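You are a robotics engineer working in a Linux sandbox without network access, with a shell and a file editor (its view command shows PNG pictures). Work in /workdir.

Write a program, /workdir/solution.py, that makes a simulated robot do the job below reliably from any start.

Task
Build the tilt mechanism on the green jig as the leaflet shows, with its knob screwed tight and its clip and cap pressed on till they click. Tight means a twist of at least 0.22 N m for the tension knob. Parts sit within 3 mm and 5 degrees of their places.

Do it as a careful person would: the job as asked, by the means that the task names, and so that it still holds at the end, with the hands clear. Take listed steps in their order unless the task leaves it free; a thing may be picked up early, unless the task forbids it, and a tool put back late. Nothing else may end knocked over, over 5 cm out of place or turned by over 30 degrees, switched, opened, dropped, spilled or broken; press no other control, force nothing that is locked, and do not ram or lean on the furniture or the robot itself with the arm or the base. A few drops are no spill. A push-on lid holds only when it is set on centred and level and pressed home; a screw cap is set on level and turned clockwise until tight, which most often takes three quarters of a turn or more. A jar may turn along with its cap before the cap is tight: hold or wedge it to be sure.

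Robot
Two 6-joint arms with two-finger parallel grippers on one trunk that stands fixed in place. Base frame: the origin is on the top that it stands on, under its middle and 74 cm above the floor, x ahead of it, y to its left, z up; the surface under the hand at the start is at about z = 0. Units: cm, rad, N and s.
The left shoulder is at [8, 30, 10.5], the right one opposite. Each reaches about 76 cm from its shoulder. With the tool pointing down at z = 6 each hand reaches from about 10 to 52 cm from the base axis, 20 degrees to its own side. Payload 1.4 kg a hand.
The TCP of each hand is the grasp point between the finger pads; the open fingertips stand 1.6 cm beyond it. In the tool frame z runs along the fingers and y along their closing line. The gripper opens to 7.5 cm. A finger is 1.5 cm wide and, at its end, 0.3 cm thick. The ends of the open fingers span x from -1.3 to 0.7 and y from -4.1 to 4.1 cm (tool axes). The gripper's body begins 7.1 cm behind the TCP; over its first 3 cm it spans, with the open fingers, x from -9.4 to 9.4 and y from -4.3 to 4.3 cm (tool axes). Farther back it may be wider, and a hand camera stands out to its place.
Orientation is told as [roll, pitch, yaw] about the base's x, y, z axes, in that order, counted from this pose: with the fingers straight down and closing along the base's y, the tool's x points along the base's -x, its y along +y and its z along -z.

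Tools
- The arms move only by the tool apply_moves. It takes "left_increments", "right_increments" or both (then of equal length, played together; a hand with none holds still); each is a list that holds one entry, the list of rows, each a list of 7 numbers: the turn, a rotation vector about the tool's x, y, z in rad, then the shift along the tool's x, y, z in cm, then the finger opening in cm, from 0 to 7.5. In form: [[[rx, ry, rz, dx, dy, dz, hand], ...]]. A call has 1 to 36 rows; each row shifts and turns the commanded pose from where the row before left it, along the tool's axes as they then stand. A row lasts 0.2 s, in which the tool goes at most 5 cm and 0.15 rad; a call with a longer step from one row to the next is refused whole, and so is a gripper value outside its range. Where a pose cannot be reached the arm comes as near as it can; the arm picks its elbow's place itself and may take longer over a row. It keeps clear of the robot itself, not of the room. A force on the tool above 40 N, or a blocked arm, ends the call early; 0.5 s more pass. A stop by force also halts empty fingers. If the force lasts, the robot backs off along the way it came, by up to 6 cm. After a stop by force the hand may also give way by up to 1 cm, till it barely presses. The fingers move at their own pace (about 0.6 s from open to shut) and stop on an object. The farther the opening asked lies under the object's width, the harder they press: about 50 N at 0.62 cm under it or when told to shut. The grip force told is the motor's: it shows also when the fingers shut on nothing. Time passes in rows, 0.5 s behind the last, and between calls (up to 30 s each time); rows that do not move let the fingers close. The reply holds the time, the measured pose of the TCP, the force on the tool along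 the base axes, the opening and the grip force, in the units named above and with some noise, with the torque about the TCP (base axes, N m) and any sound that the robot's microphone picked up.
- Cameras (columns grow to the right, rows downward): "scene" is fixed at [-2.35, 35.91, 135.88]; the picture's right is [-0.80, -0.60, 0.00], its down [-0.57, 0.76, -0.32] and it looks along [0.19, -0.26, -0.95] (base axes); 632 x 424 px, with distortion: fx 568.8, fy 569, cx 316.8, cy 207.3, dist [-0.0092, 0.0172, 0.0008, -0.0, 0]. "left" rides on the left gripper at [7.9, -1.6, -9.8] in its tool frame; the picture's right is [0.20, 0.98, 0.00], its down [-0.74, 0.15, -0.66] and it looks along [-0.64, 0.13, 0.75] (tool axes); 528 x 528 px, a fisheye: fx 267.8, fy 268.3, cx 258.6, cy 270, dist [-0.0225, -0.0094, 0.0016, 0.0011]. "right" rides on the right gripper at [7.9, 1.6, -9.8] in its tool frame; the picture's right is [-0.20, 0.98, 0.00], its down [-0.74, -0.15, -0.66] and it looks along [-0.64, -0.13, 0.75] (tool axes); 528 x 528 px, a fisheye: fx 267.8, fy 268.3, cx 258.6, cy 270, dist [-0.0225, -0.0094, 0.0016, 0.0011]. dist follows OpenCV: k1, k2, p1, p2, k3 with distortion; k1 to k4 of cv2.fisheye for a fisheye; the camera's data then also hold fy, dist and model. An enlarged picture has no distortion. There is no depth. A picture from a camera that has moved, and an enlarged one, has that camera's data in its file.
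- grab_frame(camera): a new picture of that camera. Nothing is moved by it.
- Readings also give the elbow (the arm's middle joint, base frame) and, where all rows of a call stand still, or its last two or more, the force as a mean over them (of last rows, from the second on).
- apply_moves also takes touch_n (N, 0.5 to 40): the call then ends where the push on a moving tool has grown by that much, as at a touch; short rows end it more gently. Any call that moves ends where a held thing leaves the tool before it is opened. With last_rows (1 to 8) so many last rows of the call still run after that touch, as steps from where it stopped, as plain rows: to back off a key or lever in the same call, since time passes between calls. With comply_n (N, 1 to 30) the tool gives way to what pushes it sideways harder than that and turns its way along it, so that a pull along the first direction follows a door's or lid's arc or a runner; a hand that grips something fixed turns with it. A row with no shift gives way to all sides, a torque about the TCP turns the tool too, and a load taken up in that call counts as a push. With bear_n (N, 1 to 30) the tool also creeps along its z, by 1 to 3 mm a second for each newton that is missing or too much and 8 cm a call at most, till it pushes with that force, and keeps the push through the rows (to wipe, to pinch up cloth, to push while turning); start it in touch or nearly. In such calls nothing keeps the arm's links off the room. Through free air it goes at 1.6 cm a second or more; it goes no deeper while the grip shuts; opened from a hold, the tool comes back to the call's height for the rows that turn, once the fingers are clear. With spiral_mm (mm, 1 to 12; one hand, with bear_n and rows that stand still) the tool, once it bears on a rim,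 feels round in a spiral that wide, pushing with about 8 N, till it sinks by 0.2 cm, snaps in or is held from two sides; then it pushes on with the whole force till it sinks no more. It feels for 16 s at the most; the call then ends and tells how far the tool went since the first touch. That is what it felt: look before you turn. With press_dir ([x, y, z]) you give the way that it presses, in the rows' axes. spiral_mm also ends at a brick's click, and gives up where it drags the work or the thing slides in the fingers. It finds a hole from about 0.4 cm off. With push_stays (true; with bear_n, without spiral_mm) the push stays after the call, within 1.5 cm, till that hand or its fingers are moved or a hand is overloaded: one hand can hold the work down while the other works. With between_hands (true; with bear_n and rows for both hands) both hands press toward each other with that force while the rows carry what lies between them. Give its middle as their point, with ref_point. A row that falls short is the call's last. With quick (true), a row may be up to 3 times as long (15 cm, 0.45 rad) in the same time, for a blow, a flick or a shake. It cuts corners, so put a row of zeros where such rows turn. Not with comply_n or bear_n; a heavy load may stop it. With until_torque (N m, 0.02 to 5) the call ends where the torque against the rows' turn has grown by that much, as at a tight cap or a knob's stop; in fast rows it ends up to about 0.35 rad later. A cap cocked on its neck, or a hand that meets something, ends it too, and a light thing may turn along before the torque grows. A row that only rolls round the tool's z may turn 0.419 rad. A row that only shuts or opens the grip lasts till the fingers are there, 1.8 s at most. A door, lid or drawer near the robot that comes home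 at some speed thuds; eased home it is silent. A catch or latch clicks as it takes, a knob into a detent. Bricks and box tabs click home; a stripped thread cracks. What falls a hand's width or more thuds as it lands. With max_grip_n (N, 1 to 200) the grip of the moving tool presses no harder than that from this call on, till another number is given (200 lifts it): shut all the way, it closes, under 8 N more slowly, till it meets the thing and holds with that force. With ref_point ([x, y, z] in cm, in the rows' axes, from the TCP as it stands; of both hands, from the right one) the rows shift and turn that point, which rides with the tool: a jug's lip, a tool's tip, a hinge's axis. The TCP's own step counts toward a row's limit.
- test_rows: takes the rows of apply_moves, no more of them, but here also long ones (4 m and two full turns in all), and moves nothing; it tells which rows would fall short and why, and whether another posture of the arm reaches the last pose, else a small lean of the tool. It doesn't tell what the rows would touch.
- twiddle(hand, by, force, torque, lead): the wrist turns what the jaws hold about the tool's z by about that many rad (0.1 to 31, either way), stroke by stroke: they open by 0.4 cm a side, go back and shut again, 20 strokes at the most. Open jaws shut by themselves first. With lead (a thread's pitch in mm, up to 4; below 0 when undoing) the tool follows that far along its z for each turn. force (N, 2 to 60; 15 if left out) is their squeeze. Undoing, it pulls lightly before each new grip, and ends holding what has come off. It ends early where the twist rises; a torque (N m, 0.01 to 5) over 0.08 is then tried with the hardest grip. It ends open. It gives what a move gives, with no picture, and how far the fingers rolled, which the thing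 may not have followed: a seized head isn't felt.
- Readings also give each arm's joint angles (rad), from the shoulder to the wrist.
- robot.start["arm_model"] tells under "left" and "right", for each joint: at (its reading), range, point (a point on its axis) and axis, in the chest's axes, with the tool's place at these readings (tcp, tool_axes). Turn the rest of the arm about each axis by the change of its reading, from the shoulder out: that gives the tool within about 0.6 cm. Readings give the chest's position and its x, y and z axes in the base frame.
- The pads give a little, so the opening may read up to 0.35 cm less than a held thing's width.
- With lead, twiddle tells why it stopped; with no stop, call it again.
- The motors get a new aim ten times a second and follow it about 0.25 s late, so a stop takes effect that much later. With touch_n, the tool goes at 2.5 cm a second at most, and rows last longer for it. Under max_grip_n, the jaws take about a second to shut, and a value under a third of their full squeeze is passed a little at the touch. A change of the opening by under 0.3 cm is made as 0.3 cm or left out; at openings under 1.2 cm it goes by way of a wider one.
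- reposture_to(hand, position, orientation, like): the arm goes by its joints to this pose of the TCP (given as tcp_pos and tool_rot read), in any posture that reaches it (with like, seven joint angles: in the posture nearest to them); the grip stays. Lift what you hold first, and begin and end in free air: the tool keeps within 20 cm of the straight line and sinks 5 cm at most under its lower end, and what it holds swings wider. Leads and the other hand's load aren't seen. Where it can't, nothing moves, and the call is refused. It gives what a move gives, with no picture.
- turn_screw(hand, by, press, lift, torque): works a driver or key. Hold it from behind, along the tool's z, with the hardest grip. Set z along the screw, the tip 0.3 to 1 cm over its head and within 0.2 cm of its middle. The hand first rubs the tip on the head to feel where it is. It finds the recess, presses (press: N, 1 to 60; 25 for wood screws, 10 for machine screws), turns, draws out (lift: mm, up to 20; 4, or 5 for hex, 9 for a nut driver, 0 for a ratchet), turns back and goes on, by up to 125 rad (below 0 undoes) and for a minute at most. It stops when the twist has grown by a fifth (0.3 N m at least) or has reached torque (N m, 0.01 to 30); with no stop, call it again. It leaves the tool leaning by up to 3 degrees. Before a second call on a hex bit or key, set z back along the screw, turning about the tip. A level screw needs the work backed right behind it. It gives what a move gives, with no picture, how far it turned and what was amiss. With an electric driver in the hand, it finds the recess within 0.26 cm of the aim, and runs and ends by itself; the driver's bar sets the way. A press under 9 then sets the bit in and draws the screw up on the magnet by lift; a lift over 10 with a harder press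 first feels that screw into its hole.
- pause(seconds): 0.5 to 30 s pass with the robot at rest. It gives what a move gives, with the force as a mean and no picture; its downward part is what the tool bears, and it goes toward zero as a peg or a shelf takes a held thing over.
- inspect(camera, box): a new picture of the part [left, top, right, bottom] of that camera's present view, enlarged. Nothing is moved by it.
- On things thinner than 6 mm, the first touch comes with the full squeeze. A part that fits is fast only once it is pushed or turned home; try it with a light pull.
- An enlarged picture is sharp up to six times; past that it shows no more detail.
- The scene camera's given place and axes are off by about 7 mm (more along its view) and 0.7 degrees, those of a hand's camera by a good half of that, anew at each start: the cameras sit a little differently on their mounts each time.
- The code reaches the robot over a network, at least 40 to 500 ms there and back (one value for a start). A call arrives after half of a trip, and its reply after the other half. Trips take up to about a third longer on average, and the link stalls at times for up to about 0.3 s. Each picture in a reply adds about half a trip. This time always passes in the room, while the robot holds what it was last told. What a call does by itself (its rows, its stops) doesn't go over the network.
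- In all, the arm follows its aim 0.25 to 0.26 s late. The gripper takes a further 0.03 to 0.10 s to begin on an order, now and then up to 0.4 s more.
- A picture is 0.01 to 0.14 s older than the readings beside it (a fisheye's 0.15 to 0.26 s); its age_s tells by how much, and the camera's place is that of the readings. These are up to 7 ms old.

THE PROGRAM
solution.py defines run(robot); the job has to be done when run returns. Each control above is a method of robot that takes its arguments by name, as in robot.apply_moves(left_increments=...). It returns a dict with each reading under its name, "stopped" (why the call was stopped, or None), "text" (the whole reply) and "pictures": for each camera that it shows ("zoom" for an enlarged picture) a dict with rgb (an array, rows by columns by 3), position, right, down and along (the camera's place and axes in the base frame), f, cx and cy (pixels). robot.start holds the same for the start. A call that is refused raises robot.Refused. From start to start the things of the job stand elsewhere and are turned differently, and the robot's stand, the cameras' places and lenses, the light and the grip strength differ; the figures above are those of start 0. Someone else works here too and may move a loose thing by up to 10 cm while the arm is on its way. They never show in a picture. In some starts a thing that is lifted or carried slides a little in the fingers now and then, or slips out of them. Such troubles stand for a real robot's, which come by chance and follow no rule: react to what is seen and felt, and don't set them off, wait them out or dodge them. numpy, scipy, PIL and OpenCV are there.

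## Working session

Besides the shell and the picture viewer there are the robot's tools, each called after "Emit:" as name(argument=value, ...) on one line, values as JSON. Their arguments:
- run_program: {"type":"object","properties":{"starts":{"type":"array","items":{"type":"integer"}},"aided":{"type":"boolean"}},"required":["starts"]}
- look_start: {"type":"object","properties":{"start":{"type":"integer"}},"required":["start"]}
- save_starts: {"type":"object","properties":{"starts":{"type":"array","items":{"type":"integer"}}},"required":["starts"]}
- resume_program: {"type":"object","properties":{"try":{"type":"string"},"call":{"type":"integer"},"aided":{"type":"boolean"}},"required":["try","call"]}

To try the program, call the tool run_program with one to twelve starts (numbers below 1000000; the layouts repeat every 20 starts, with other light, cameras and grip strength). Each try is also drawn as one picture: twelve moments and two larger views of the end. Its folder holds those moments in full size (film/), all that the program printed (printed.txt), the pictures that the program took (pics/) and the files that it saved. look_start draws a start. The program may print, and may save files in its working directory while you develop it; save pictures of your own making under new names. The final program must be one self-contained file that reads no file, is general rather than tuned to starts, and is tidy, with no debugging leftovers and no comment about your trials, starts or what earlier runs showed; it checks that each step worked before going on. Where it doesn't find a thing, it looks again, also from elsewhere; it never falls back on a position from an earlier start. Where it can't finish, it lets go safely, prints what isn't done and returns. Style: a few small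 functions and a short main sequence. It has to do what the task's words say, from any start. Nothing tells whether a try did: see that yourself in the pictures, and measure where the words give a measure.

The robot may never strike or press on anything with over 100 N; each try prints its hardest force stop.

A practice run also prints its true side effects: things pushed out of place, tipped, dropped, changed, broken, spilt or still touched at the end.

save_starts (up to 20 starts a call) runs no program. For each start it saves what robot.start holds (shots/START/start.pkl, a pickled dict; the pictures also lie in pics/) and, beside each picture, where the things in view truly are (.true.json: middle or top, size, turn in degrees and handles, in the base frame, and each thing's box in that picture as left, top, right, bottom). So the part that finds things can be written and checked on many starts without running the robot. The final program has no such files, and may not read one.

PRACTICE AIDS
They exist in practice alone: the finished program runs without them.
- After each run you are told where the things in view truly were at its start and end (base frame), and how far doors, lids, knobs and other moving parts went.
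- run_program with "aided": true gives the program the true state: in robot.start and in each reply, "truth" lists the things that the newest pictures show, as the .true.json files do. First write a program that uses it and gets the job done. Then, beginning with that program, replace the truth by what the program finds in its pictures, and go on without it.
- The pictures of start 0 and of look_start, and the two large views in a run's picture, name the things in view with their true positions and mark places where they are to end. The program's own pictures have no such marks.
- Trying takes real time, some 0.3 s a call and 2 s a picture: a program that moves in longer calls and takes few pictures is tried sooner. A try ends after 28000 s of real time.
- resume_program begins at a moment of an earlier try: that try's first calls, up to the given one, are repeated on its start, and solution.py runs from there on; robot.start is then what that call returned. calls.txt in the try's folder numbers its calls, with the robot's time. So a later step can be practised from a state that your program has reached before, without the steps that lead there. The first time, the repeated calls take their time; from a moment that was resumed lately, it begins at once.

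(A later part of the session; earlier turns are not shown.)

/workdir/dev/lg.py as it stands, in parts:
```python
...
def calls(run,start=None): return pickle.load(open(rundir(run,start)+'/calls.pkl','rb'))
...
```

```bash
cd /workdir/src; cat h_hand.py i_job.py
```

```text
# ---------------------------------------------------------------- handling a part

PADS = np.array([0.2, 0.0, 1.0])
NOSE = {PIN: 8.25 * X}
FIXED = np.r_[[0.02] * 3, [0.5] * 3]
IN_HAND = np.array([0.01, 0.03, 0.02, 0.15, 0.03, 0.1])
SLID = np.array([0.02, 0.15, 0.04, 0.6, 0.05, 0.6])


def sight(cell, arm, part, guess, reach):
    """Fits a part near its guessed pose in new pictures of the hand camera."""
    arm.rest()
    pictures = close_ups(arm, part, guess, reach)
    fit = locate(part.shape, pictures, guess, part.spread(arm.height_error), reach, blockers=cell.shapes(part))
    fit.pose = part.turned_like(fit.pose, guess)
    note("sight", part.name, fit.share, fit.count, gap(guess, fit.pose), fit.pose[2, 3])
    show(pictures[-1], (part.shape, fit.pose))
    return fit


def grip_spread(tool, place, spread):
    """The covariance of a held part's pose, from a spread that is told about the pads, in the tool's axes."""
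    link = np.kron(np.eye(2), tool[:3, :3])
    link[3:, :3] = np.cross(tool[:3, :3].T, place[:3, 3] - carry(tool, PADS)).T
    return link @ np.diag(spread ** 2) @ link.T


class Load:
    """A part in a hand: its pose in the tool's frame, where it is to go, and the jig's pose as that arm sees it."""

    def __init__(self, part, plan, origin):
        self.part, self.arm, self.hold, self.goal, self.origin = part, plan.arm, plan.hold, plan.goal, origin
        held = inv(self.arm.tool) @ origin @ plan.tilt
        self.held = self.taken = shifted(held, -Y * carry(held, plan.hold.tips)[1])
        self.jig, self.clicked = np.eye(4), False

    @property
    def pose(self):
        return self.arm.tool @ self.held

    def tool_at(self, shift):
        """The tool's pose when the part is this far from its goal."""
        return self.jig @ shifted(self.goal, shift) @ inv(self.held)

    def offset(self):
        return gap(self.jig @ self.goal, self.pose)[3:] @ self.jig[:3, :3]

    def left(self):
        """How far the part still has to go along its way."""
        return -self.offset() @ self.part.way

    def gripped(self):
        return self.arm.width > 0.6 * self.hold.width

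    def check(self):
        if not self.gripped():
            raise Trouble(f"the {self.part.name} isn't between the fingers")

    def refit(self, pictures, others):
        """Finds how the part sits in the fingers; only a clearly better fit shows that it has slid."""
        shape, tool = self.part.shape, self.arm.tool
        taken = tool @ self.taken
        fit = refine(shape, pictures, self.pose, grip_spread(tool, taken, IN_HAND), (0.15, 0.1, 0.06, 0.05), others, taken)
        swung = [tool @ pivoted(PADS, angle * Y) @ self.held for angle in (-0.2, -0.12, -0.05, 0.05, 0.12, 0.2)]
        slid = locate(shape, pictures, self.pose, grip_spread(tool, self.pose, SLID), 0.9, swung, others)
        has_slid = merit(slid) > 1.2 * merit(fit) + 8
        note("   refit", fit.share, fit.count, gap(self.taken, inv(tool) @ fit.pose), "slid", slid.share, slid.count, gap(self.taken, inv(tool) @ slid.pose), "TAKEN" * bool(has_slid))
        self.held = inv(tool) @ (slid if has_slid else fit).pose
        if has_slid:
            self.taken = self.held


def hover(cell, part):
    """Brings a hand over the part; where it has been moved, finds it again and plans anew."""
    for _ in range(6):
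        find(cell, [part], lookouts(cell))
        if part not in cell.places:
            raise Trouble(f"the {part.name} is nowhere to be seen")
        expected = cell.places[part]
        plan = plan_carry(cell.arms, part, expected, cell.obstacles(part))
        arm = plan.arm
        note("plan", part.name, plan.cost, plan.arm.name, plan.hold.width, heading(cell.places[part] @ plan.grasp @ pose(axes=DOWN)), np.arccos(-plan.grasp[2, 2]), plan.goal[:3, 3], rotvec(plan.tilt))
        arm.fingers(plan.hold.width + 2.0)
        cell.travel(arm, withdrawn(arm, plan.tool_on(expected)))
        arm.rest()
        del cell.places[part]
        place = search(cell, arm, arm.look(), part, expected)
        if place is not None:
            remember(cell, part, part.turned_like(place, expected))
            note("hover", gap(expected, cell.places[part]))
            if norm(gap(expected, cell.places[part]) * [12, 12, 12, 1, 1, 1]) < 2.5:
                return plan
    raise Trouble(f"the {part.name} keeps turning up elsewhere")


def pick(cell, part):
    """Takes the part up in such a way that it can be brought on."""
    plan = hover(cell, part)
    arm = plan.arm
    arm.settle(backed(plan.tool_on(cell.places[part]), 2.0), 0.3)
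    fit = sight(cell, arm, part, cell.places.pop(part), 0.6)
    if fit.share < 0.25:
        raise Trouble(f"the {part.name} is no longer under the hand")
    arm.settle(plan.tool_on(fit.pose), 0.1)
    load = cell.load = Load(part, plan, fit.pose)
    arm.fingers(0, max_grip_n=plan.hold.force)
    arm.rest()
    note("grip", arm.width, arm.reply[arm.name + "_gripper_force"], arm.force, load.held[:3, 3])
    load.check()
    arm.glide(shifted(arm.tool, RAISE * Z))
    arm.rest()
    load.check()
    pictures = close_ups(arm, part, load.pose, 0.5)
    load.refit(pictures, cell.shapes())
    show(pictures[-1], (part.shape, load.pose))
    return load


def let_go(cell):
    """Eases off, opens the fingers a little and draws them back."""
    load, cell.load = cell.load, None
    arm = load.arm
    arm.glide(arm.tool)
    arm.fingers(load.hold.width + 0.9, max_grip_n=200)
    cell.places[load.part] = load.goal
    arm.glide(withdrawn(arm, arm.tool))


def set_down(cell, place):
    """Puts the held part down at this place off the jig."""
    load = cell.load
    load.goal, load.jig = place, np.eye(4)
    cell.travel(load.arm, load.tool_at(RAISE * Z))
    load.arm.settle(load.tool_at(0.1 * Z), 0.15)
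    let_go(cell)


def observe(cell, load, point):
    """Finds the jig and the held part in new pictures."""
    arm, part = load.arm, load.part
    arm.rest()
    load.check()
    pictures = [arm.look(), arm.look(point, 4.0)]
    others = [(shape, load.jig @ place) for shape, place in cell.shapes(JIG)]
    seen = refine(JIG.shape, pictures, load.jig, FIXED, (0.4, 0.25, 0.15, 0.1, 0.06, 0.05), others + [(part.shape, load.pose)])
    load.jig = seen.pose
    note("   jig", seen.share, seen.count, gap(np.eye(4), load.jig))
    load.refit(pictures if part.size > 4 else pictures[::-1], [(shape, load.jig @ place) for shape, place in cell.shapes()])
    load.pictures = pictures


def align(cell, load, shift):
    """Brings the held part near its goal plus shift, by sight."""
    for _ in range(4):
        observe(cell, load, carry(load.jig @ shifted(load.goal, shift), NOSE.get(load.part, 0 * X)))
        miss = gap(load.arm.tool, load.tool_at(shift))
        note("align", "miss", miss, judge(load.part, load.pose, load.jig))
        if norm(miss * [8, 8, 8, 1, 1, 1]) < 0.3:
            break
        load.arm.settle(load.tool_at(shift), 0.15, pace=0.7)
    show(load.pictures[1], (JIG.shape, load.jig), (load.part.shape, load.pose)); show(load.pictures[0], (JIG.shape, load.jig), (load.part.shape, load.pose)); del load.pictures


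def rub(arm, way, angle, reach):
    """Moves the hand to and fro across the way that it pushes."""
    across = rot(way * angle) @ circle(way, 1)[0]
    arm.play([shifted(arm.aim, reach * np.sin(row * np.pi / 4) * across) for row in range(1, 9)])


def slide_in(load, aside, until, lag=0.4):
    """Steers the part to its mouth and feeds it on till it is that far from its seat, with a few rubs where it catches."""
    arm, way = load.arm, load.part.way
    ahead = arm.error(shifted(arm.tool, way))[3:]
    hanging, rubs = min(0.0, gap(arm.reading, arm.aim)[3:] @ ahead), 0
    for _ in range(70):
        load.check()
        left, behind = load.left(), gap(arm.reading, arm.aim)[3:] @ ahead - hanging
        note("   push", left, "lag", behind, "off", gap(load.jig @ load.goal, load.pose), arm.force, arm.width)
        if left < until + 0.1 or (behind > lag and rubs >= (1 if left < until + 0.3 else 2 if left > load.part.mouth - 0.4 else 6)):
            break
        if behind > lag:
            rub(arm, ahead / norm(ahead), 1.57 * rubs + 0.5 * (rubs // 2), 0.3 + 0.04 * rubs)
            rubs += 1
        elif left > load.part.mouth + 0.1:
            arm.move(np.r_[0, 0, 0, 0.2 * ahead] + 0.6 * arm.error(load.tool_at(aside - left * way)), 0.3)
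        else:
            arm.move(np.r_[0, 0, 0, ahead * min(0.5, lag + 0.15 - behind)], 0.3)
    return left < until + 0.5


def press(arm, way, most, far):
    """Pushes this way till it clicks, the tool has gone that far or trails its command by most; tells of a click."""
    start, ahead, arm.sounds = arm.tool, arm.error(shifted(arm.tool, way))[3:], []
    for _ in range(30):
        behind, gone = gap(arm.reading, arm.aim)[3:] @ ahead, gap(start, arm.tool)[3:] @ way
        note("   press", gone, far, "lag", behind, "off", gap(start, arm.tool), arm.force, arm.width)
        if behind > most or gone > far or arm.sounds or not arm.move(np.r_[0, 0, 0, ahead * 0.3], 0.3):
            break
    return any("snap" in sound or "click" in sound for sound in arm.sounds)


# ---------------------------------------------------------------- the steps of the job

TIGHT = 0.55
PROUD = {CLIP: 1.5, KNOB: 0.6, CAP: 0.3}
PECKS = np.array([(0, 0), (-0.2, 0), (0.2, 0), (0, 0.17), (0, -0.17), (-0.2, 0.17), (-0.2, -0.17), (0.2, 0.17), (0.2, -0.17),
                  (-0.42, 0), (0.42, 0)])


def peck_offsets(load):
    """Offsets at which to try the part, first along the line of sight, which the camera judges least well."""
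    way = load.part.way
    across = np.cross(way, carry(load.pose, NOSE.get(load.part, 0 * X)) - (load.arm.tool @ load.arm.mount())[:3, 3])
    return list(PECKS @ [np.cross(across, way), across] / norm(across))


def feed(cell, load, aside):
    """Aims the held part at its seat and feeds it in; tells whether it has gone in."""
    arm, part = load.arm, load.part
    proud = PROUD.get(part, 0.0)
    arm.glide(load.tool_at(part.before(0.9) + aside), 1.0)
    align(cell, load, part.before(0.7) + aside)
    if part is HOUSING:
        if not slide_in(load, aside, 3.3):
            return False
        observe(cell, load, carry(load.pose, -5.7 * X))
        arm.settle(load.tool_at(load.offset()), 0.08, np.array([1, 1, 0]))
    if not slide_in(load, aside, proud):
        return False
    load.clicked = press(arm, part.way, 2.6 if part is CLIP else 0.5, load.left() + 0.5)
    arm.glide(arm.tool)
    observe(cell, load, carry(load.jig, load.goal[:3, 3]))
    note("FED", part.name, load.left(), load.clicked, gap(load.jig @ load.goal, load.pose), judge(part))
    show(load.pictures[1], (JIG.shape, load.jig), (load.part.shape, load.pose)); del load.pictures
    return load.clicked or load.left() < min(proud, 0.6) + (0.3 if part is CAP else 0.6)


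def insert(cell, load):
    """Brings the held part into its seat. Where it jams, draws it back; where it misses, aims a little aside."""
    arm, part = load.arm, load.part
    cell.travel(arm, load.tool_at(part.before(1.3)))
    offsets = peck_offsets(load)
    for _ in range(len(offsets)):
        note("PECK", part.name, offsets[0])
        if feed(cell, load, offsets[0]):
            return
        if load.left() > part.mouth - 0.6:
            offsets.pop(0)
        arm.glide(shifted(arm.tool, (load.left() - part.mouth - 1.3) * part.way), 0.7)
    raise Trouble(f"the {part.name} doesn't go into its seat")


def circling(cell, load, tool):
    """The tool's pose turned clockwise about the stud, in steps of 0.07 rad, as far as the arm can take it."""
    axis = load.jig @ pose(STUD)
    tools = np.array([axis @ flat(yaw=-0.07 * step) @ inv(axis) @ tool for step in range(40)])
    good = (load.arm.solve(tools)[1] > 0.12) & (clearance(tools, hand_shapes(load.arm, 6.0), cell.obstacles(KNOB)) > 0.5)
    return tools[:np.argmin(np.r_[good, False])]


def nearest(stroke, tool):
    return np.argmin(norm(gap(stroke, tool)[:, :3], axis=1))


def tighten(arm, stroke):
    """Turns on in small steps along the stroke while the twist is high; tells whether the knob got tight."""
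    for count, tool in enumerate(stroke[nearest(stroke, arm.tool) + 1:]):
        arm.trace(tool[None])
        arm.rest()
        note("   twist", arm.torque, gap(arm.reading, arm.aim), arm.width)
        if arm.torque[2] > TIGHT or (count > 1 and arm.torque[2] < TIGHT / 3):
            break
    return arm.torque[2] > TIGHT


def screw(cell, load):
    """Turns the knob down the stud, stroke by stroke, until it is tight."""
    arm = load.arm
    grips = [load.jig @ hand_pose(STUD + 11.6 * Z, yaw, 0.45) @ pose(-TIPS) for yaw in np.arange(-0.6, 2.4, 0.1)]
    stroke = max((circling(cell, load, tool) for tool in grips), key=len)
    note("stroke", len(stroke), heading(stroke[0] @ pose(axes=DOWN)))
    if len(stroke) < 6:
        raise Trouble("the hand can't turn the tension knob")
    first = circling(cell, load, shifted(arm.tool, -0.4 * Z))
    if len(first) > 2:
        arm.trace(first[2::2], until_torque=0.35)
    for _ in range(int(60 / 0.07 / len(stroke))):
        arm.glide(arm.tool)
        arm.fingers(6.0)
        arm.trace(shifted(stroke, 0.3 * Z)[nearest(stroke, arm.tool)::-2])
        arm.fingers(0)
        free = arm.trace(stroke[2::2], until_torque=0.35)
        note("turned", free, arm.torque, gap(arm.reading, arm.aim), arm.width)
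        load.check()
        if not free and tighten(arm, stroke):
            return
    raise Trouble("the tension knob doesn't get tight")


def thumb(cell, load, top):
    """Presses on this point with the shut fingertips; tells whether the part has clicked."""
    arm = load.arm
    arm.fingers(0)
    yaw = heading(arm.tool @ pose(axes=DOWN))
    tools = np.array([load.jig @ hand_pose(top, yaw, lean) @ pose(-TIPS) for lean in np.arange(0.05, 0.6, 0.05)])
    tool = tools[np.argmin(strain(arm, tools, Z, 0.0, cell.obstacles(load.part)) + 0.1 * np.arange(len(tools)))]
    arm.glide(shifted(tool, 2.0 * Z))
    arm.settle(shifted(tool, 0.8 * Z), 0.1)
    clicked = press(arm, -Z, 3.0, 2.0)
    note("THUMB", clicked, gap(tool, arm.tool))
    arm.glide(shifted(arm.tool, 1.5 * Z))
    arm.fingers(load.hold.width + 0.9)
    arm.glide(backed(arm.tool, 5.0))
    return clicked


def confirm(cell, load):
    """Looks whether the part that has been let go sits in its seat."""
    part, seat = load.part, load.jig @ load.goal
    fit = sight(cell, load.arm, part, seat, 0.6)
    off = gap(seat, fit.pose)
    note("CONFIRM", part.name, fit.share, off, judge(part))


def build_in(cell, part):
    """Takes the part, by way of a spot on the table if need be, and fits it."""
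    load = pick(cell, part)
    while load.goal[2, 3] < 0.5:
        set_down(cell, load.goal)
        load = pick(cell, part)
    checkpoint(part.name + " held", cell)
    insert(cell, load)
    if part is KNOB:
        screw(cell, load)
    let_go(cell)
    confirm(cell, load)
    if part in (CLIP, CAP) and not load.clicked:
        top = load.goal[:3, 3] + (part.shape.skin[:, 2].max() + 0.1) * Z
        if not any(thumb(cell, load, top) for _ in range(3)):
            raise Trouble(f"the {part.name} doesn't click")


def free_hands(cell):
    """After a mishap, puts back what is still held and lifts the open hands off the work."""
    load = cell.load
    if load and load.gripped():
        load.arm.glide(shifted(load.arm.tool, 2.0 * Z))
        set_down(cell, load.origin)
    cell.load = None
    for arm in cell.arms:
        if arm.tool[2, 3] < 15:
            arm.glide(backed(arm.tool, 4.0))


def install(cell, part):
    for _ in range(3):
        try:
            return build_in(cell, part)
        except Trouble as trouble:
            note("TROUBLE", trouble); print(trouble)
            last = trouble
            free_hands(cell)
    raise last


def prepare(cell):
    survey(cell)
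    for arm in cell.arms:
        study_fingers(arm)
    for arm in cell.arms:
        study_jig(cell, arm)
        note('flaws', arm.flaws / FLAW_SPREAD)
    find(cell, SEARCH_ORDER, lookouts(cell))


def work(cell, todo):
    try:
        if JIG not in cell.places: prepare(cell)
        while todo:
            checkpoint(todo[0].name, cell)
            install(cell, todo[0])
            todo.pop(0)
    except Trouble as trouble:
        print(f"Stopped: {trouble}. Not fitted: {', '.join(part.name for part in todo)}.")
    for arm in cell.arms:
        cell.park(arm)
```

```bash
cd /workdir/src; cat y_dev.py z_all.py z_res.py; ls /workdir/runs | tail -30; ls /workdir/dev; df -h /workdir | tail -1
```

```text
import pickle as _pk, time as _tm, os as _os
np.set_printoptions(precision=2, suppress=True, linewidth=220)
_T0 = _tm.time(); _LOG = []; _N = [0]
def _fmt(a):
    if isinstance(a, np.ndarray):
        if a.shape == (6,): a = np.r_[np.degrees(a[:3]), a[3:]]
        return '[' + ' '.join(f'{v:.2f}' for v in a.ravel()) + ']'
    return f'{a:.2f}' if isinstance(a, float) else str(a)
def note(*args):
    with open('notes.txt', 'a') as f: f.write(f'{len(_LOG):4d} ' + ' '.join(_fmt(a) for a in args) + '\n')
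def overlay(pic, *items):
    im = (255 * (pic.data['rgb'] / 255.) ** .7).astype(np.uint8)
    for j, (shape, T) in enumerate(items):
        m, uv, n = pic.outline(shape, T)
        for p, q in zip(uv, n):
            t = np.array([-q[1], q[0]]) * 1.0
            cv2.line(im, tuple(((p - t) * 16).astype(int)), tuple(((p + t) * 16).astype(int)), [(255, 0, 255), (0, 255, 255), (255, 255, 0)][j % 3], 1, cv2.LINE_AA, 4)
    return im
def show(pic, *items):
    _os.makedirs('ov', exist_ok=True); _N[0] += 1
    cv2.imwrite(f'ov/{len(_LOG):04d}_{_N[0]:03d}.jpg', overlay(pic, *items)[:, :, ::-1], [1, 92])
class Spy:
    """Logs every call; can first replay the log of an earlier try."""
    def __init__(s, robot, replay=None, upto=0):
        s.robot, s.start, s.old = robot, robot.start, []
        if replay:
            s.start, old = _pk.load(open(replay, 'rb')); s.old = old[:upto]
        s.Refused = getattr(robot, 'Refused', Exception)
    def __getattr__(s, name):
        def call(**kw):
            if len(_LOG) < len(s.old):
                n, k, r = s.old[len(_LOG)]
                assert n == name, (len(_LOG), n, name)
                r = dict(r)
                if r.get('pictures'): r['pictures'] = {c: dict(p, rgb=cv2.imdecode(p['rgb'], 1)) for c, p in r['pictures'].items()}
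            else:
                r = getattr(s.robot, name)(**kw)
            keep = dict(r)
            if r.get('pictures'): keep['pictures'] = {c: dict(p, rgb=cv2.imencode('.png', p['rgb'])[1]) for c, p in r['pictures'].items()}
            _LOG.append((name, kw, keep)); judge.feed(r)
            extra = [l for l in r['text'].split('\n') if not l.startswith(('time', 'left_', 'right_', 'chest', 'left joints allow', 'right joints allow', 'stops so far')) and l.strip()]
            if name not in ('grab_frame', 'inspect', 'test_rows') and extra: note('   >>', name, ' | '.join(extra)[:300])
            return r
        return call
    def save(s):
        _pk.dump((s.start, _LOG), open('calls.pkl', 'wb'))
        note('real time', _tm.time() - _T0, 'cpu', _tm.process_time())
def _named():
    g = dict(globals()); d = {k: v for k, v in g.items() if isinstance(v, (Part, Shape)) or (isinstance(v, type) and v.__module__ == Part.__module__)}
    for p in PARTS:
        d[p.name + '.shape'] = p.shape
        for i, h in enumerate(p.holds): d[f'{p.name}.{i}'] = h
    return d
def checkpoint(tag, *state):
    ids = {id(v): k for k, v in _named().items()}
    class P(_pk.Pickler):
        def persistent_id(s, o): return 'robot' if isinstance(o, Spy) else ids.get(id(o))
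    _os.makedirs('cp', exist_ok=True); note('CHECKPOINT', tag)
    with open(f'cp/{len(_LOG)}.pkl', 'wb') as f: P(f).dump(state)
def restore(robot, run, call):
    import glob
    d = dict(_named(), robot=robot)
    class U(_pk.Unpickler):
        def persistent_load(s, k): return d[k]
    _LOG.extend([('old', {}, {})] * call)
    robot.start = _pk.load(open(glob.glob(f'/workdir/runs/{run}*/calls.pkl')[0], 'rb'))[0]
    judge.jig = None; judge.feed(robot.start)
    return U(open(glob.glob(f'/workdir/runs/{run}*/cp/{call}.pkl')[0], 'rb')).load()
def true_places(start):
    t = {x['name']: x for x in start['truth']}
    jig = pose([*t['mounting plate']['centre'][:2], 0]); out = {}
    for part in PARTS:
        x = t.get(part.name)
        if x is None: continue
        turn, off = {'height lever': (90, 5.4), 'rocker housing': (0, 6.3), 'pivot pin': (90, -3.35), 'pin clip': (90, 0)}.get(part.name, (0, 0))
        out[part] = inv(jig) @ flat([*x['centre'][:2], part.lying], np.radians(x['yaw'] + turn)) @ pose([off, 0, 0])
    return jig, out

class _Judge:
    """True state beside an estimate, in aided runs."""
    base = np.eye(4); truth = {}; jig = None
    def feed(s, r):
        for t in r.get('truth') or []:
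            s.truth[t['name']] = t
            if t['name'] == 'mounting plate' and s.jig is None: s.jig = np.array([*t['centre'][:2], 0])
    def __call__(s, thing, place=None, jig=None):
        t = s.truth.get(thing.name)
        if t is None or s.jig is None: return ''
        c = np.array(t['centre']) - s.jig
        if jig is not None:
            lo, hi = thing.shape.skin.min(0), thing.shape.skin.max(0)
            return f"est-true {_fmt(carry(inv(jig) @ place, (lo + hi) / 2) - c)} tilt {t['tilt']}"
        if place is None: return f"TRUE {_fmt(c)} yaw {t['yaw']} tilt {t['tilt']}"
        T = true_places(dict(truth=[t, dict(name='mounting plate', centre=s.jig)]))[1][thing]
        d = norm(carry(T, thing.middle) - carry(place, thing.middle))
        return f"{'RIGHT' if d < 2 else 'WRONG'} {d:.2f} {np.degrees(wrap(heading(place) - heading(T), 2 * np.pi / thing.symmetry)) if thing.symmetry < 9 else 0:.1f}"
judge = _Judge()
def run(robot):
    spy = Spy(robot); judge.truth = {}; judge.jig = None; judge.feed(robot.start)
    try: job(spy)
    finally: spy.save()

def job(robot):
    work(Cell(robot), list(PARTS))

def job(robot):
    cell, = restore(robot, '020_start110', 212)
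    out = []
    for arm in cell.arms:
        arm.fingers(7.5)
        bearing = np.arctan2(*-carry(arm.base, arm.chain.points[0])[1::-1])
        for yaw, lean, up in ((0, 0.5, -0.6), (0, 0.1, -0.25), (-0.8 * arm.side, 0.3, -0.3), (0.8 * arm.side, 0.3, -0.3), (-0.9 * arm.side, 0.55, -0.25)):
            axes = hand_pose(Z, bearing + yaw, lean)[:3, :3]
            ray = axes @ (up, 0, 1.0); ray /= norm(ray)
            for dist in (19, 22, 25, 28):
                tool = pose(np.array([-1, 4, 2.]) - ray * dist - axes @ arm.given_mount[:3, 3], axes)
                if arm.solve(tool)[1] > 0.08 and tool[2, 3] > 7 and clearance([tool], hand_shapes(arm, 7.5), cell.obstacles())[0] > 2: break
            else:
                continue
            cell.travel(arm, tool); arm.rest()
            pics = [arm.look(), arm.look(np.array([0, 4, 2.]), 5), arm.look(np.array([-10, 4, 2.]), 6)]
            fit = locate(JIG.shape, pics, np.eye(4), [0.03] * 3 + [1.0] * 3, 1.0, blockers=cell.shapes(JIG))
            note("view", arm.name, yaw, lean, dist, fit.share, gap(np.eye(4), fit.pose), judge(LEVER))
            out.append([(p.data, inv(fit.pose) @ p.pose, inv(fit.pose) @ arm.tool, arm.side) for p in pics])
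    _pk.dump(out, open('photos.pkl', 'wb'))
018_start105
018_start106
018_start107
018_start108
018_start109
019_start110
019_start111
019_start112
019_start113
019_start114
019_start115
019_start116
019_start117
019_start118
019_start119
020_start102
020_start106
020_start110
020_start118
021_start118
022_start110
023_start120
023_start121
023_start122
023_start123
023_start124
023_start125
023_start126
023_start127
024_start125
base.py
c5.pkl
c5b.pkl
c5c.pkl
cal7.pkl
cap.py
dbg.py
drops.py
e1.py
e2.py
e3.py
e4.py
est.py
f1.py
f2.py
fx.py
geo.py
kin.py
l1.py
lg.py
m1.py
m10.py
m2.py
m3.py
m4.py
m5.py
m6.py
m7.py
m8.py
m9.py
meas.py
mk.sh
nt.sh
ov.py
p1.py
p2.py
p3.py
p4.py
p5.py
p6.py
pfit.py
pushes.py
rs.py
s1.py
s2.py
s3.py
sc.pkl
sc.py
sc2.py
src_ctx2
src_ctx3
src_ctx5
t1.py
t2.py
t3.pkl
t3.py
t4.py
t5.py
t6.py
t7.py
t8.py
tmpjig.py
view.py
vis.py
/dev/vda        252G  4.3G   77G   6% /
```

View /workdir/start0/pics/000_scene.png

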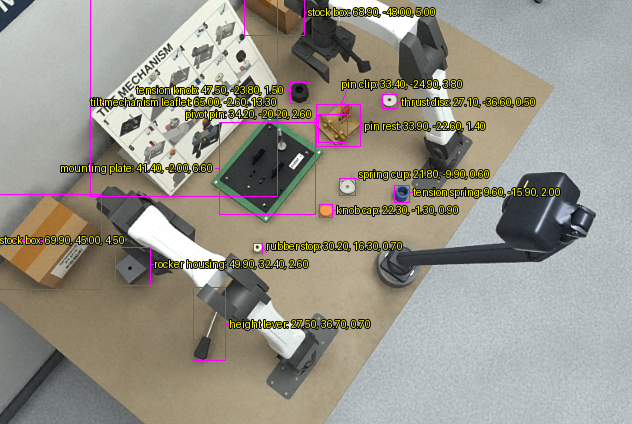

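```bash
cd /workdir; ls runs/023_start123; cat dev/rs.py dev/nt.sh dev/drops.py dev/sc2.py dev/t2.py; cp -r src dev/src_ctx6
```

```text
calls.pkl
calls.txt
cp
film
film.png
notes.txt
ov
pics
printed.txt
solution.py
from lg import *
class Rb: start=None
def state(run,call):
    S._LOG.clear(); rb=Rb(); return restore(rb,run,call)[0]
fmt=S._fmt
#!/bin/bash
# nt.sh RUN_DIR FROM TO : notes with push runs folded
awk -v a=$2 -v b=$3 '$1>=a && $1<=b' /workdir/runs/$1/notes.txt | grep -vE "${4:-XXXX}" | awk '/ (push|press) /{if(!q)print; q++; l=$0; next} {if(q>1)print l; q=0; print}' | cut -c1-${W:-190}
from lg import *
for d in sorted(sum((glob.glob(f'/workdir/runs/{a}*') for a in sys.argv[1:]),[])):
    if 'held thing left' not in open(d+'/notes.txt').read(): continue
    st,L=pickle.load(open(d+'/calls.pkl','rb'))
    for i,(n,kw,r) in enumerate(L):
        if 'held thing left' in r.get('text',''):
            h='left' if 'left_increments' in kw else 'right'
            j=max(k for k in range(i) if h+'_tcp_pos' in L[k][2])
            parts=[l.split('plan ')[1].rsplit(' ',11)[0] for l in open(d+'/notes.txt') if ' plan ' in l and int(l.split()[0])<=i]
            name=' '.join(parts[-1].split()[:2])
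            tr=[[t for t in q[2].get('truth') or [] if t['name']==name] for q in L[i:i+12]]; tr=[t[0] for t in tr if t]
            print(d[-3:],i+1,name,'rows',len(kw[h+'_increments'][0]),r['stopped'][:22],'from',L[j][2][h+'_tcp_pos'],'to',r[h+'_tcp_pos'],'lands',(tr[-1]['centre'],tr[-1]['tilt']) if tr else None)
from lg import *
D,F=pickle.load(open('sc.pkl','rb')); st,L=calls(24)
ch={s:Chain(st['arm_model'][n],pose(st['chest position'],squared(st['chest axes']))) for s,n in ((1,'left'),(-1,'right'))}
R=[]
for side,q,w,lab in D:
    pts,ax,T=ch[side].links(q)
    upper=carry(inv(T),np.linspace(pts[1]-6*Z,pts[1],3).tolist()+np.linspace(pts[1],pts[2],8).tolist())
    fore=np.linspace(pts[2],pts[4],8)
    rb=ROBOT.skin
    h=hand_shape(w,side); c=CAMERAS[side]
    R.append([h.distance(upper).min(),c.distance(upper).min(),norm(fore[:,:2],axis=1).min(),min(h.distance(carry(inv(T),rb)).min(),c.distance(carry(inv(T),rb)).min()),lab,*q,T[2,3]])
R=np.array(R); lab=R[:,4]==1
for th in ((5,3.5,10,1),(5.5,3.5,11,1),(6,4,12,1),(6,4,12,2),(7,5,13,2)):
    ok=(R[:,:4]>th).all(1); print(th,'missed',(ok&lab).sum(),'lost',(~ok&~lab).sum()-lab.sum(),'of',(~lab).sum()-lab.sum())
ok=(R[:,:4]>(5.5,3.5,11,1)).all(1); print(R[ok&lab].round(1))
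for j in range(3):
    o=np.delete(np.arange(4),j); m=(R[:,o]>np.array((6,4,12,2))[o]).all(1)&lab; print(j,np.sort(R[m,j]).round(1))
import sys,json,glob,pickle,time; sys.path.insert(0,'/workdir')
from solution import *
class Rb: pass
def fake(s):
    rb=Rb(); rb.start=pickle.load(open(f'/workdir/shots/{s}/start.pkl','rb')); rb.start['truth']=json.load(open(glob.glob(f'/workdir/shots/{s}/pics/*scene*.true.json')[0]))['things']
    cell=Cell(rb); jig,pl=true_places(rb.start); cell.take_origin(jig)
    for k,v in pl.items(): remember(cell,k,v)
    for t in rb.start['truth']:
        T=cell.base@flat([*t['centre'][:2],0],np.radians(t['yaw']+90))
        if 'leaflet' in t['name']: cell.fixtures[LEAFLET]=T
        if 'box' in t['name']: cell.fixtures[Shape().block((-t['size'][1]/2,t['size'][1]/2),(-t['size'][0]/2,t['size'][0]/2),(0,10))]=T
    return cell
if __name__=='__main__':
  for s in map(int,sys.argv[1:]) if sys.argv[1:] else range(20):
    cell=fake(s); out=[]; t=time.time()
    for part in PARTS:
        txt=part.name.split()[1][:4]
        while part in cell.places:
            try: p=plan_carry(cell.arms,part,cell.places[part],cell.obstacles(part))
            except Trouble: txt+=' XXXXX'; break
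            txt+=f' {p.cost:.1f}{p.arm.name[0]}{np.arctan2(-p.grasp[0,2]*np.cos(heading(p.grasp@pose(axes=DOWN)))-p.grasp[1,2]*np.sin(heading(p.grasp@pose(axes=DOWN))),-p.grasp[2,2])*-100:.0f}'+('*' if p.hold.cost else '')
            if norm(p.goal[:3,3]-part.seat[:3,3])<.01: break
            cell.places[part]=p.goal
        out.append(txt)
        cell.places[part]=part.seat
    print(f'{s:2d}','|'.join(out),round(time.time()-t),flush=True)
```

```bash
cd /workdir; cat runs/0{18,19,23}_*/notes.txt | grep -o '>> .*' | sed -E 's/[0-9.]+/N/g' | cut -c1-170 | sort | uniq -c | sort -rn | head -30; cd dev; python3 -c "
from lg import *
st,L=calls(24)
print(np.array(st['arm_model']['left']['range']))
"; cat lg.py
```

```text
     80 >> apply_moves stops so far: N, the hardest at N N
     10 >> apply_moves heard: snap
      8 >> pause stops so far: N, the hardest at N N
      7 >> apply_moves left hand out of reach, approached as far as the arm can: row N (row N: the arm would meet the robot's body; short by N cm and N rad)
      6 >> apply_moves stopped in row N (right hand): the torque grew by the amount asked; the commanded pose is now the measured one
      3 >> apply_moves stops so far: N, the hardest at N N | stopped in row N (left hand): the force on the tool passed its limit at N N (the readings are from after the stop); t
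      3 >> apply_moves stopped in row N (left hand): the held thing left the tool; the commanded pose is now the measured one
      2 >> apply_moves stopped in row N (right hand): the held thing left the tool; the commanded pose is now the measured one
      2 >> apply_moves left hand out of reach, approached as far as the arm can: row N (row N: joint N at its end (N is at the shoulder); short by N cm and N rad)
      1 >> apply_moves heard: thud
      1 >> apply_moves heard: snap | stops so far: N, the hardest at N N
      1 >> apply_moves heard: pop | stops so far: N, the hardest at N N
[[-2.58  3.02]
 [-1.54  2.06]
 [ 0.    0.  ]
 [ 0.03  3.05]
 [-1.54  1.54]
 [ 0.03  3.11]
 [-2.06  2.06]]
import sys,json,glob,pickle,time; sys.path.insert(0,'/workdir')
from solution import *
import solution as S
def rundir(run,start=None): return sorted(glob.glob(f'/workdir/runs/{int(run):03d}_start{"*" if start is None else start}'))[0]
def calls(run,start=None): return pickle.load(open(rundir(run,start)+'/calls.pkl','rb'))
def reading(r,h): return pose(r[h+'_tcp_pos'],Rotation.from_euler('xyz',r[h+'_tool_rot']).as_matrix()@DOWN)
def dump(run,a,b,start=None,h=None):
    st,L=calls(run,start); prev={k:reading(L[a-1][2],k) for k in('left','right')}
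    for i in range(a,b):
        n,kw,r=L[i]
        if n in('grab_frame','inspect'): continue
        hh=h or ('left' if 'left_increments' in kw else 'right' if 'right_increments' in kw else hh)
        T=prev[hh].copy(); rows=kw.get(hh+'_increments',[[]])[0]
        for row in rows: T=T@pose(row[3:6],rot(row[:3]))
        N=reading(r,hh)
        print(i+1,n[:5],len(rows),'cmd',S._fmt(gap(prev[hh],T)),'got',S._fmt(gap(prev[hh],N)),'F',r[hh+'_ft_force'],r[hh+'_wrist_torque'],'w',r[hh+'_grip_width'],'t',r['time'],'STOP' if r['stopped'] else ''); prev[hh]=N
def ortho(pic,origin,u,v,ur,vr,k,g=0.5):
    """picture of the plane origin + a*u + b*v, with grid ticks"""
    a=np.arange(ur[0],ur[1],1/k); b=np.arange(vr[1],vr[0],-1/k); A,B=np.meshgrid(a,b)
    P=np.array(origin,float)+A[...,None]*np.array(u,float)+B[...,None]*np.array(v,float)
    im=sample(pic.data['rgb'],pic.pixels(P).reshape(*A.shape,2)); im=(255*(im/255.)**g).astype(np.uint8)
    for t in np.arange(np.ceil(ur[0]*2)/2,ur[1],.5):
        x=int((t-ur[0])*k); im[::6,x]=(255,0,255) if t%1==0 else (0,255,255)
        if t%1==0: cv2.putText(im,f'{t:.0f}',(x+2,im.shape[0]-4),0,.45,(255,255,0),1)
    for t in np.arange(np.ceil(vr[0]*2)/2,vr[1],.5):
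        y=min(int((vr[1]-t)*k),im.shape[0]-1); im[y,::6]=(255,0,255) if t%1==0 else (0,255,255)
        if t%1==0: cv2.putText(im,f'{t:.0f}',(2,y-2),0,.45,(255,255,0),1)
    return im
if __name__=='__main__': dump(int(sys.argv[1]),int(sys.argv[2]),int(sys.argv[3]),sys.argv[5] if len(sys.argv)>5 else None,sys.argv[4])
```

```bash
cd /workdir; a=$(grep 'CHECKPOINT knob cap held' runs/023_start124/notes.txt | head -1 | awk '{print $1}'); W=150 dev/nt.sh 023_start124 $a $((a+70)) 'jig|refit' | head -50
```

```text
 881 CHECKPOINT knob cap held
 882 PECK knob cap [0.00 0.00 0.00]
 886 align miss [-0.49 -0.54 -0.32 0.02 -0.26 0.16] est-true [-0.03 0.07 0.18] tilt 1
 891 align miss [-0.18 -0.51 0.07 -0.05 -0.09 0.15] est-true [-0.07 0.10 0.19] tilt 1
 891    push 1.35 lag 0.00 off [0.18 0.51 -0.07 0.02 0.11 1.35] [2.20 -1.60 -0.20] 3.02
 900    press 0.28 0.75 lag 0.70 off [-0.83 -0.82 -0.04 0.00 0.02 -0.28] [0.70 -0.70 12.90] 3.02
 904 FED knob cap 0.26 False [-1.35 -0.26 -0.24 0.07 0.01 0.26] TRUE [0.10 -6.30 13.90] yaw -84.0 tilt 1
 909 sight knob cap 0.92 106.42 [-0.13 -0.09 0.00 0.02 -0.00 0.41] 12.92
 909 CONFIRM knob cap 0.92 [-0.13 -0.09 0.00 0.02 -0.00 0.41] TRUE [0.00 -6.30 13.80] yaw -83.0 tilt 0
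 913    >> apply_moves heard: snap
 919    press 0.00 2.00 lag -0.30 off [0.00 0.00 0.00 0.00 0.00 0.00] [7.30 -6.10 3.80] 0.00
 935    press 1.84 2.00 lag 2.62 off [-2.29 -1.76 -0.04 -0.20 0.17 -1.84] [-6.40 10.10 36.90] 0.00
 936    >> apply_moves stops so far: 1, the hardest at 42 N | stopped in row 1 (left hand): the force on the tool passed its limit at 42 N (the readin
 936 THUMB False [-3.82 -2.98 -0.09 -0.14 0.03 0.14]
 937    >> apply_moves stops so far: 1, the hardest at 42 N
 938    >> apply_moves stops so far: 1, the hardest at 42 N
 939    >> apply_moves stops so far: 1, the hardest at 42 N
 940    >> apply_moves stops so far: 1, the hardest at 42 N
 941    >> apply_moves stops so far: 1, the hardest at 42 N
 942    >> apply_moves stops so far: 1, the hardest at 42 N
 943    >> apply_moves stops so far: 1, the hardest at 42 N
 944    >> apply_moves stops so far: 1, the hardest at 42 N
 944    press 0.00 2.00 lag -1.35 off [0.00 0.00 0.00 0.00 0.00 0.00] [8.10 -6.30 2.90] 0.00
 945    >> apply_moves stops so far: 1, the hardest at 42 N
 945    press 0.15 2.00 lag -1.21 off [-0.05 -0.03 -0.00 0.01 -0.04 -0.15] [6.00 -5.70 5.00] 0.00
 946    >> apply_moves stops so far: 1, the hardest at 42 N
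 946    press 0.26 2.00 lag -1.01 off [-0.28 -0.29 0.06 -0.01 -0.03 -0.26] [4.50 -3.40 7.50] 0.00
 947    >> apply_moves stops so far: 1, the hardest at 42 N
 947    press 0.31 2.00 lag -0.77 off [-0.37 -0.47 0.06 -0.02 -0.02 -0.31] [4.10 -2.10 10.00] 0.00
 948    >> apply_moves stops so far: 1, the hardest at 42 N
 948    press 0.36 2.00 lag -0.52 off [-0.56 -0.70 0.07 -0.05 -0.00 -0.36] [1.40 -0.60 11.30] 0.00
 949    >> apply_moves stops so far: 1, the hardest at 42 N
 949    press 0.43 2.00 lag -0.30 off [-0.78 -0.78 0.04 -0.04 -0.03 -0.43] [0.30 0.50 13.40] 0.00
 950    >> apply_moves stops so far: 1, the hardest at 42 N
 950    press 0.53 2.00 lag -0.09 off [-0.96 -1.01 0.04 -0.06 -0.01 -0.53] [-0.70 2.30 16.10] 0.00
 951    >> apply_moves stops so far: 1, the hardest at 42 N
 951    press 0.60 2.00 lag 0.13 off [-1.13 -1.17 0.07 -0.06 -0.02 -0.60] [-3.00 2.90 17.90] 0.00
```

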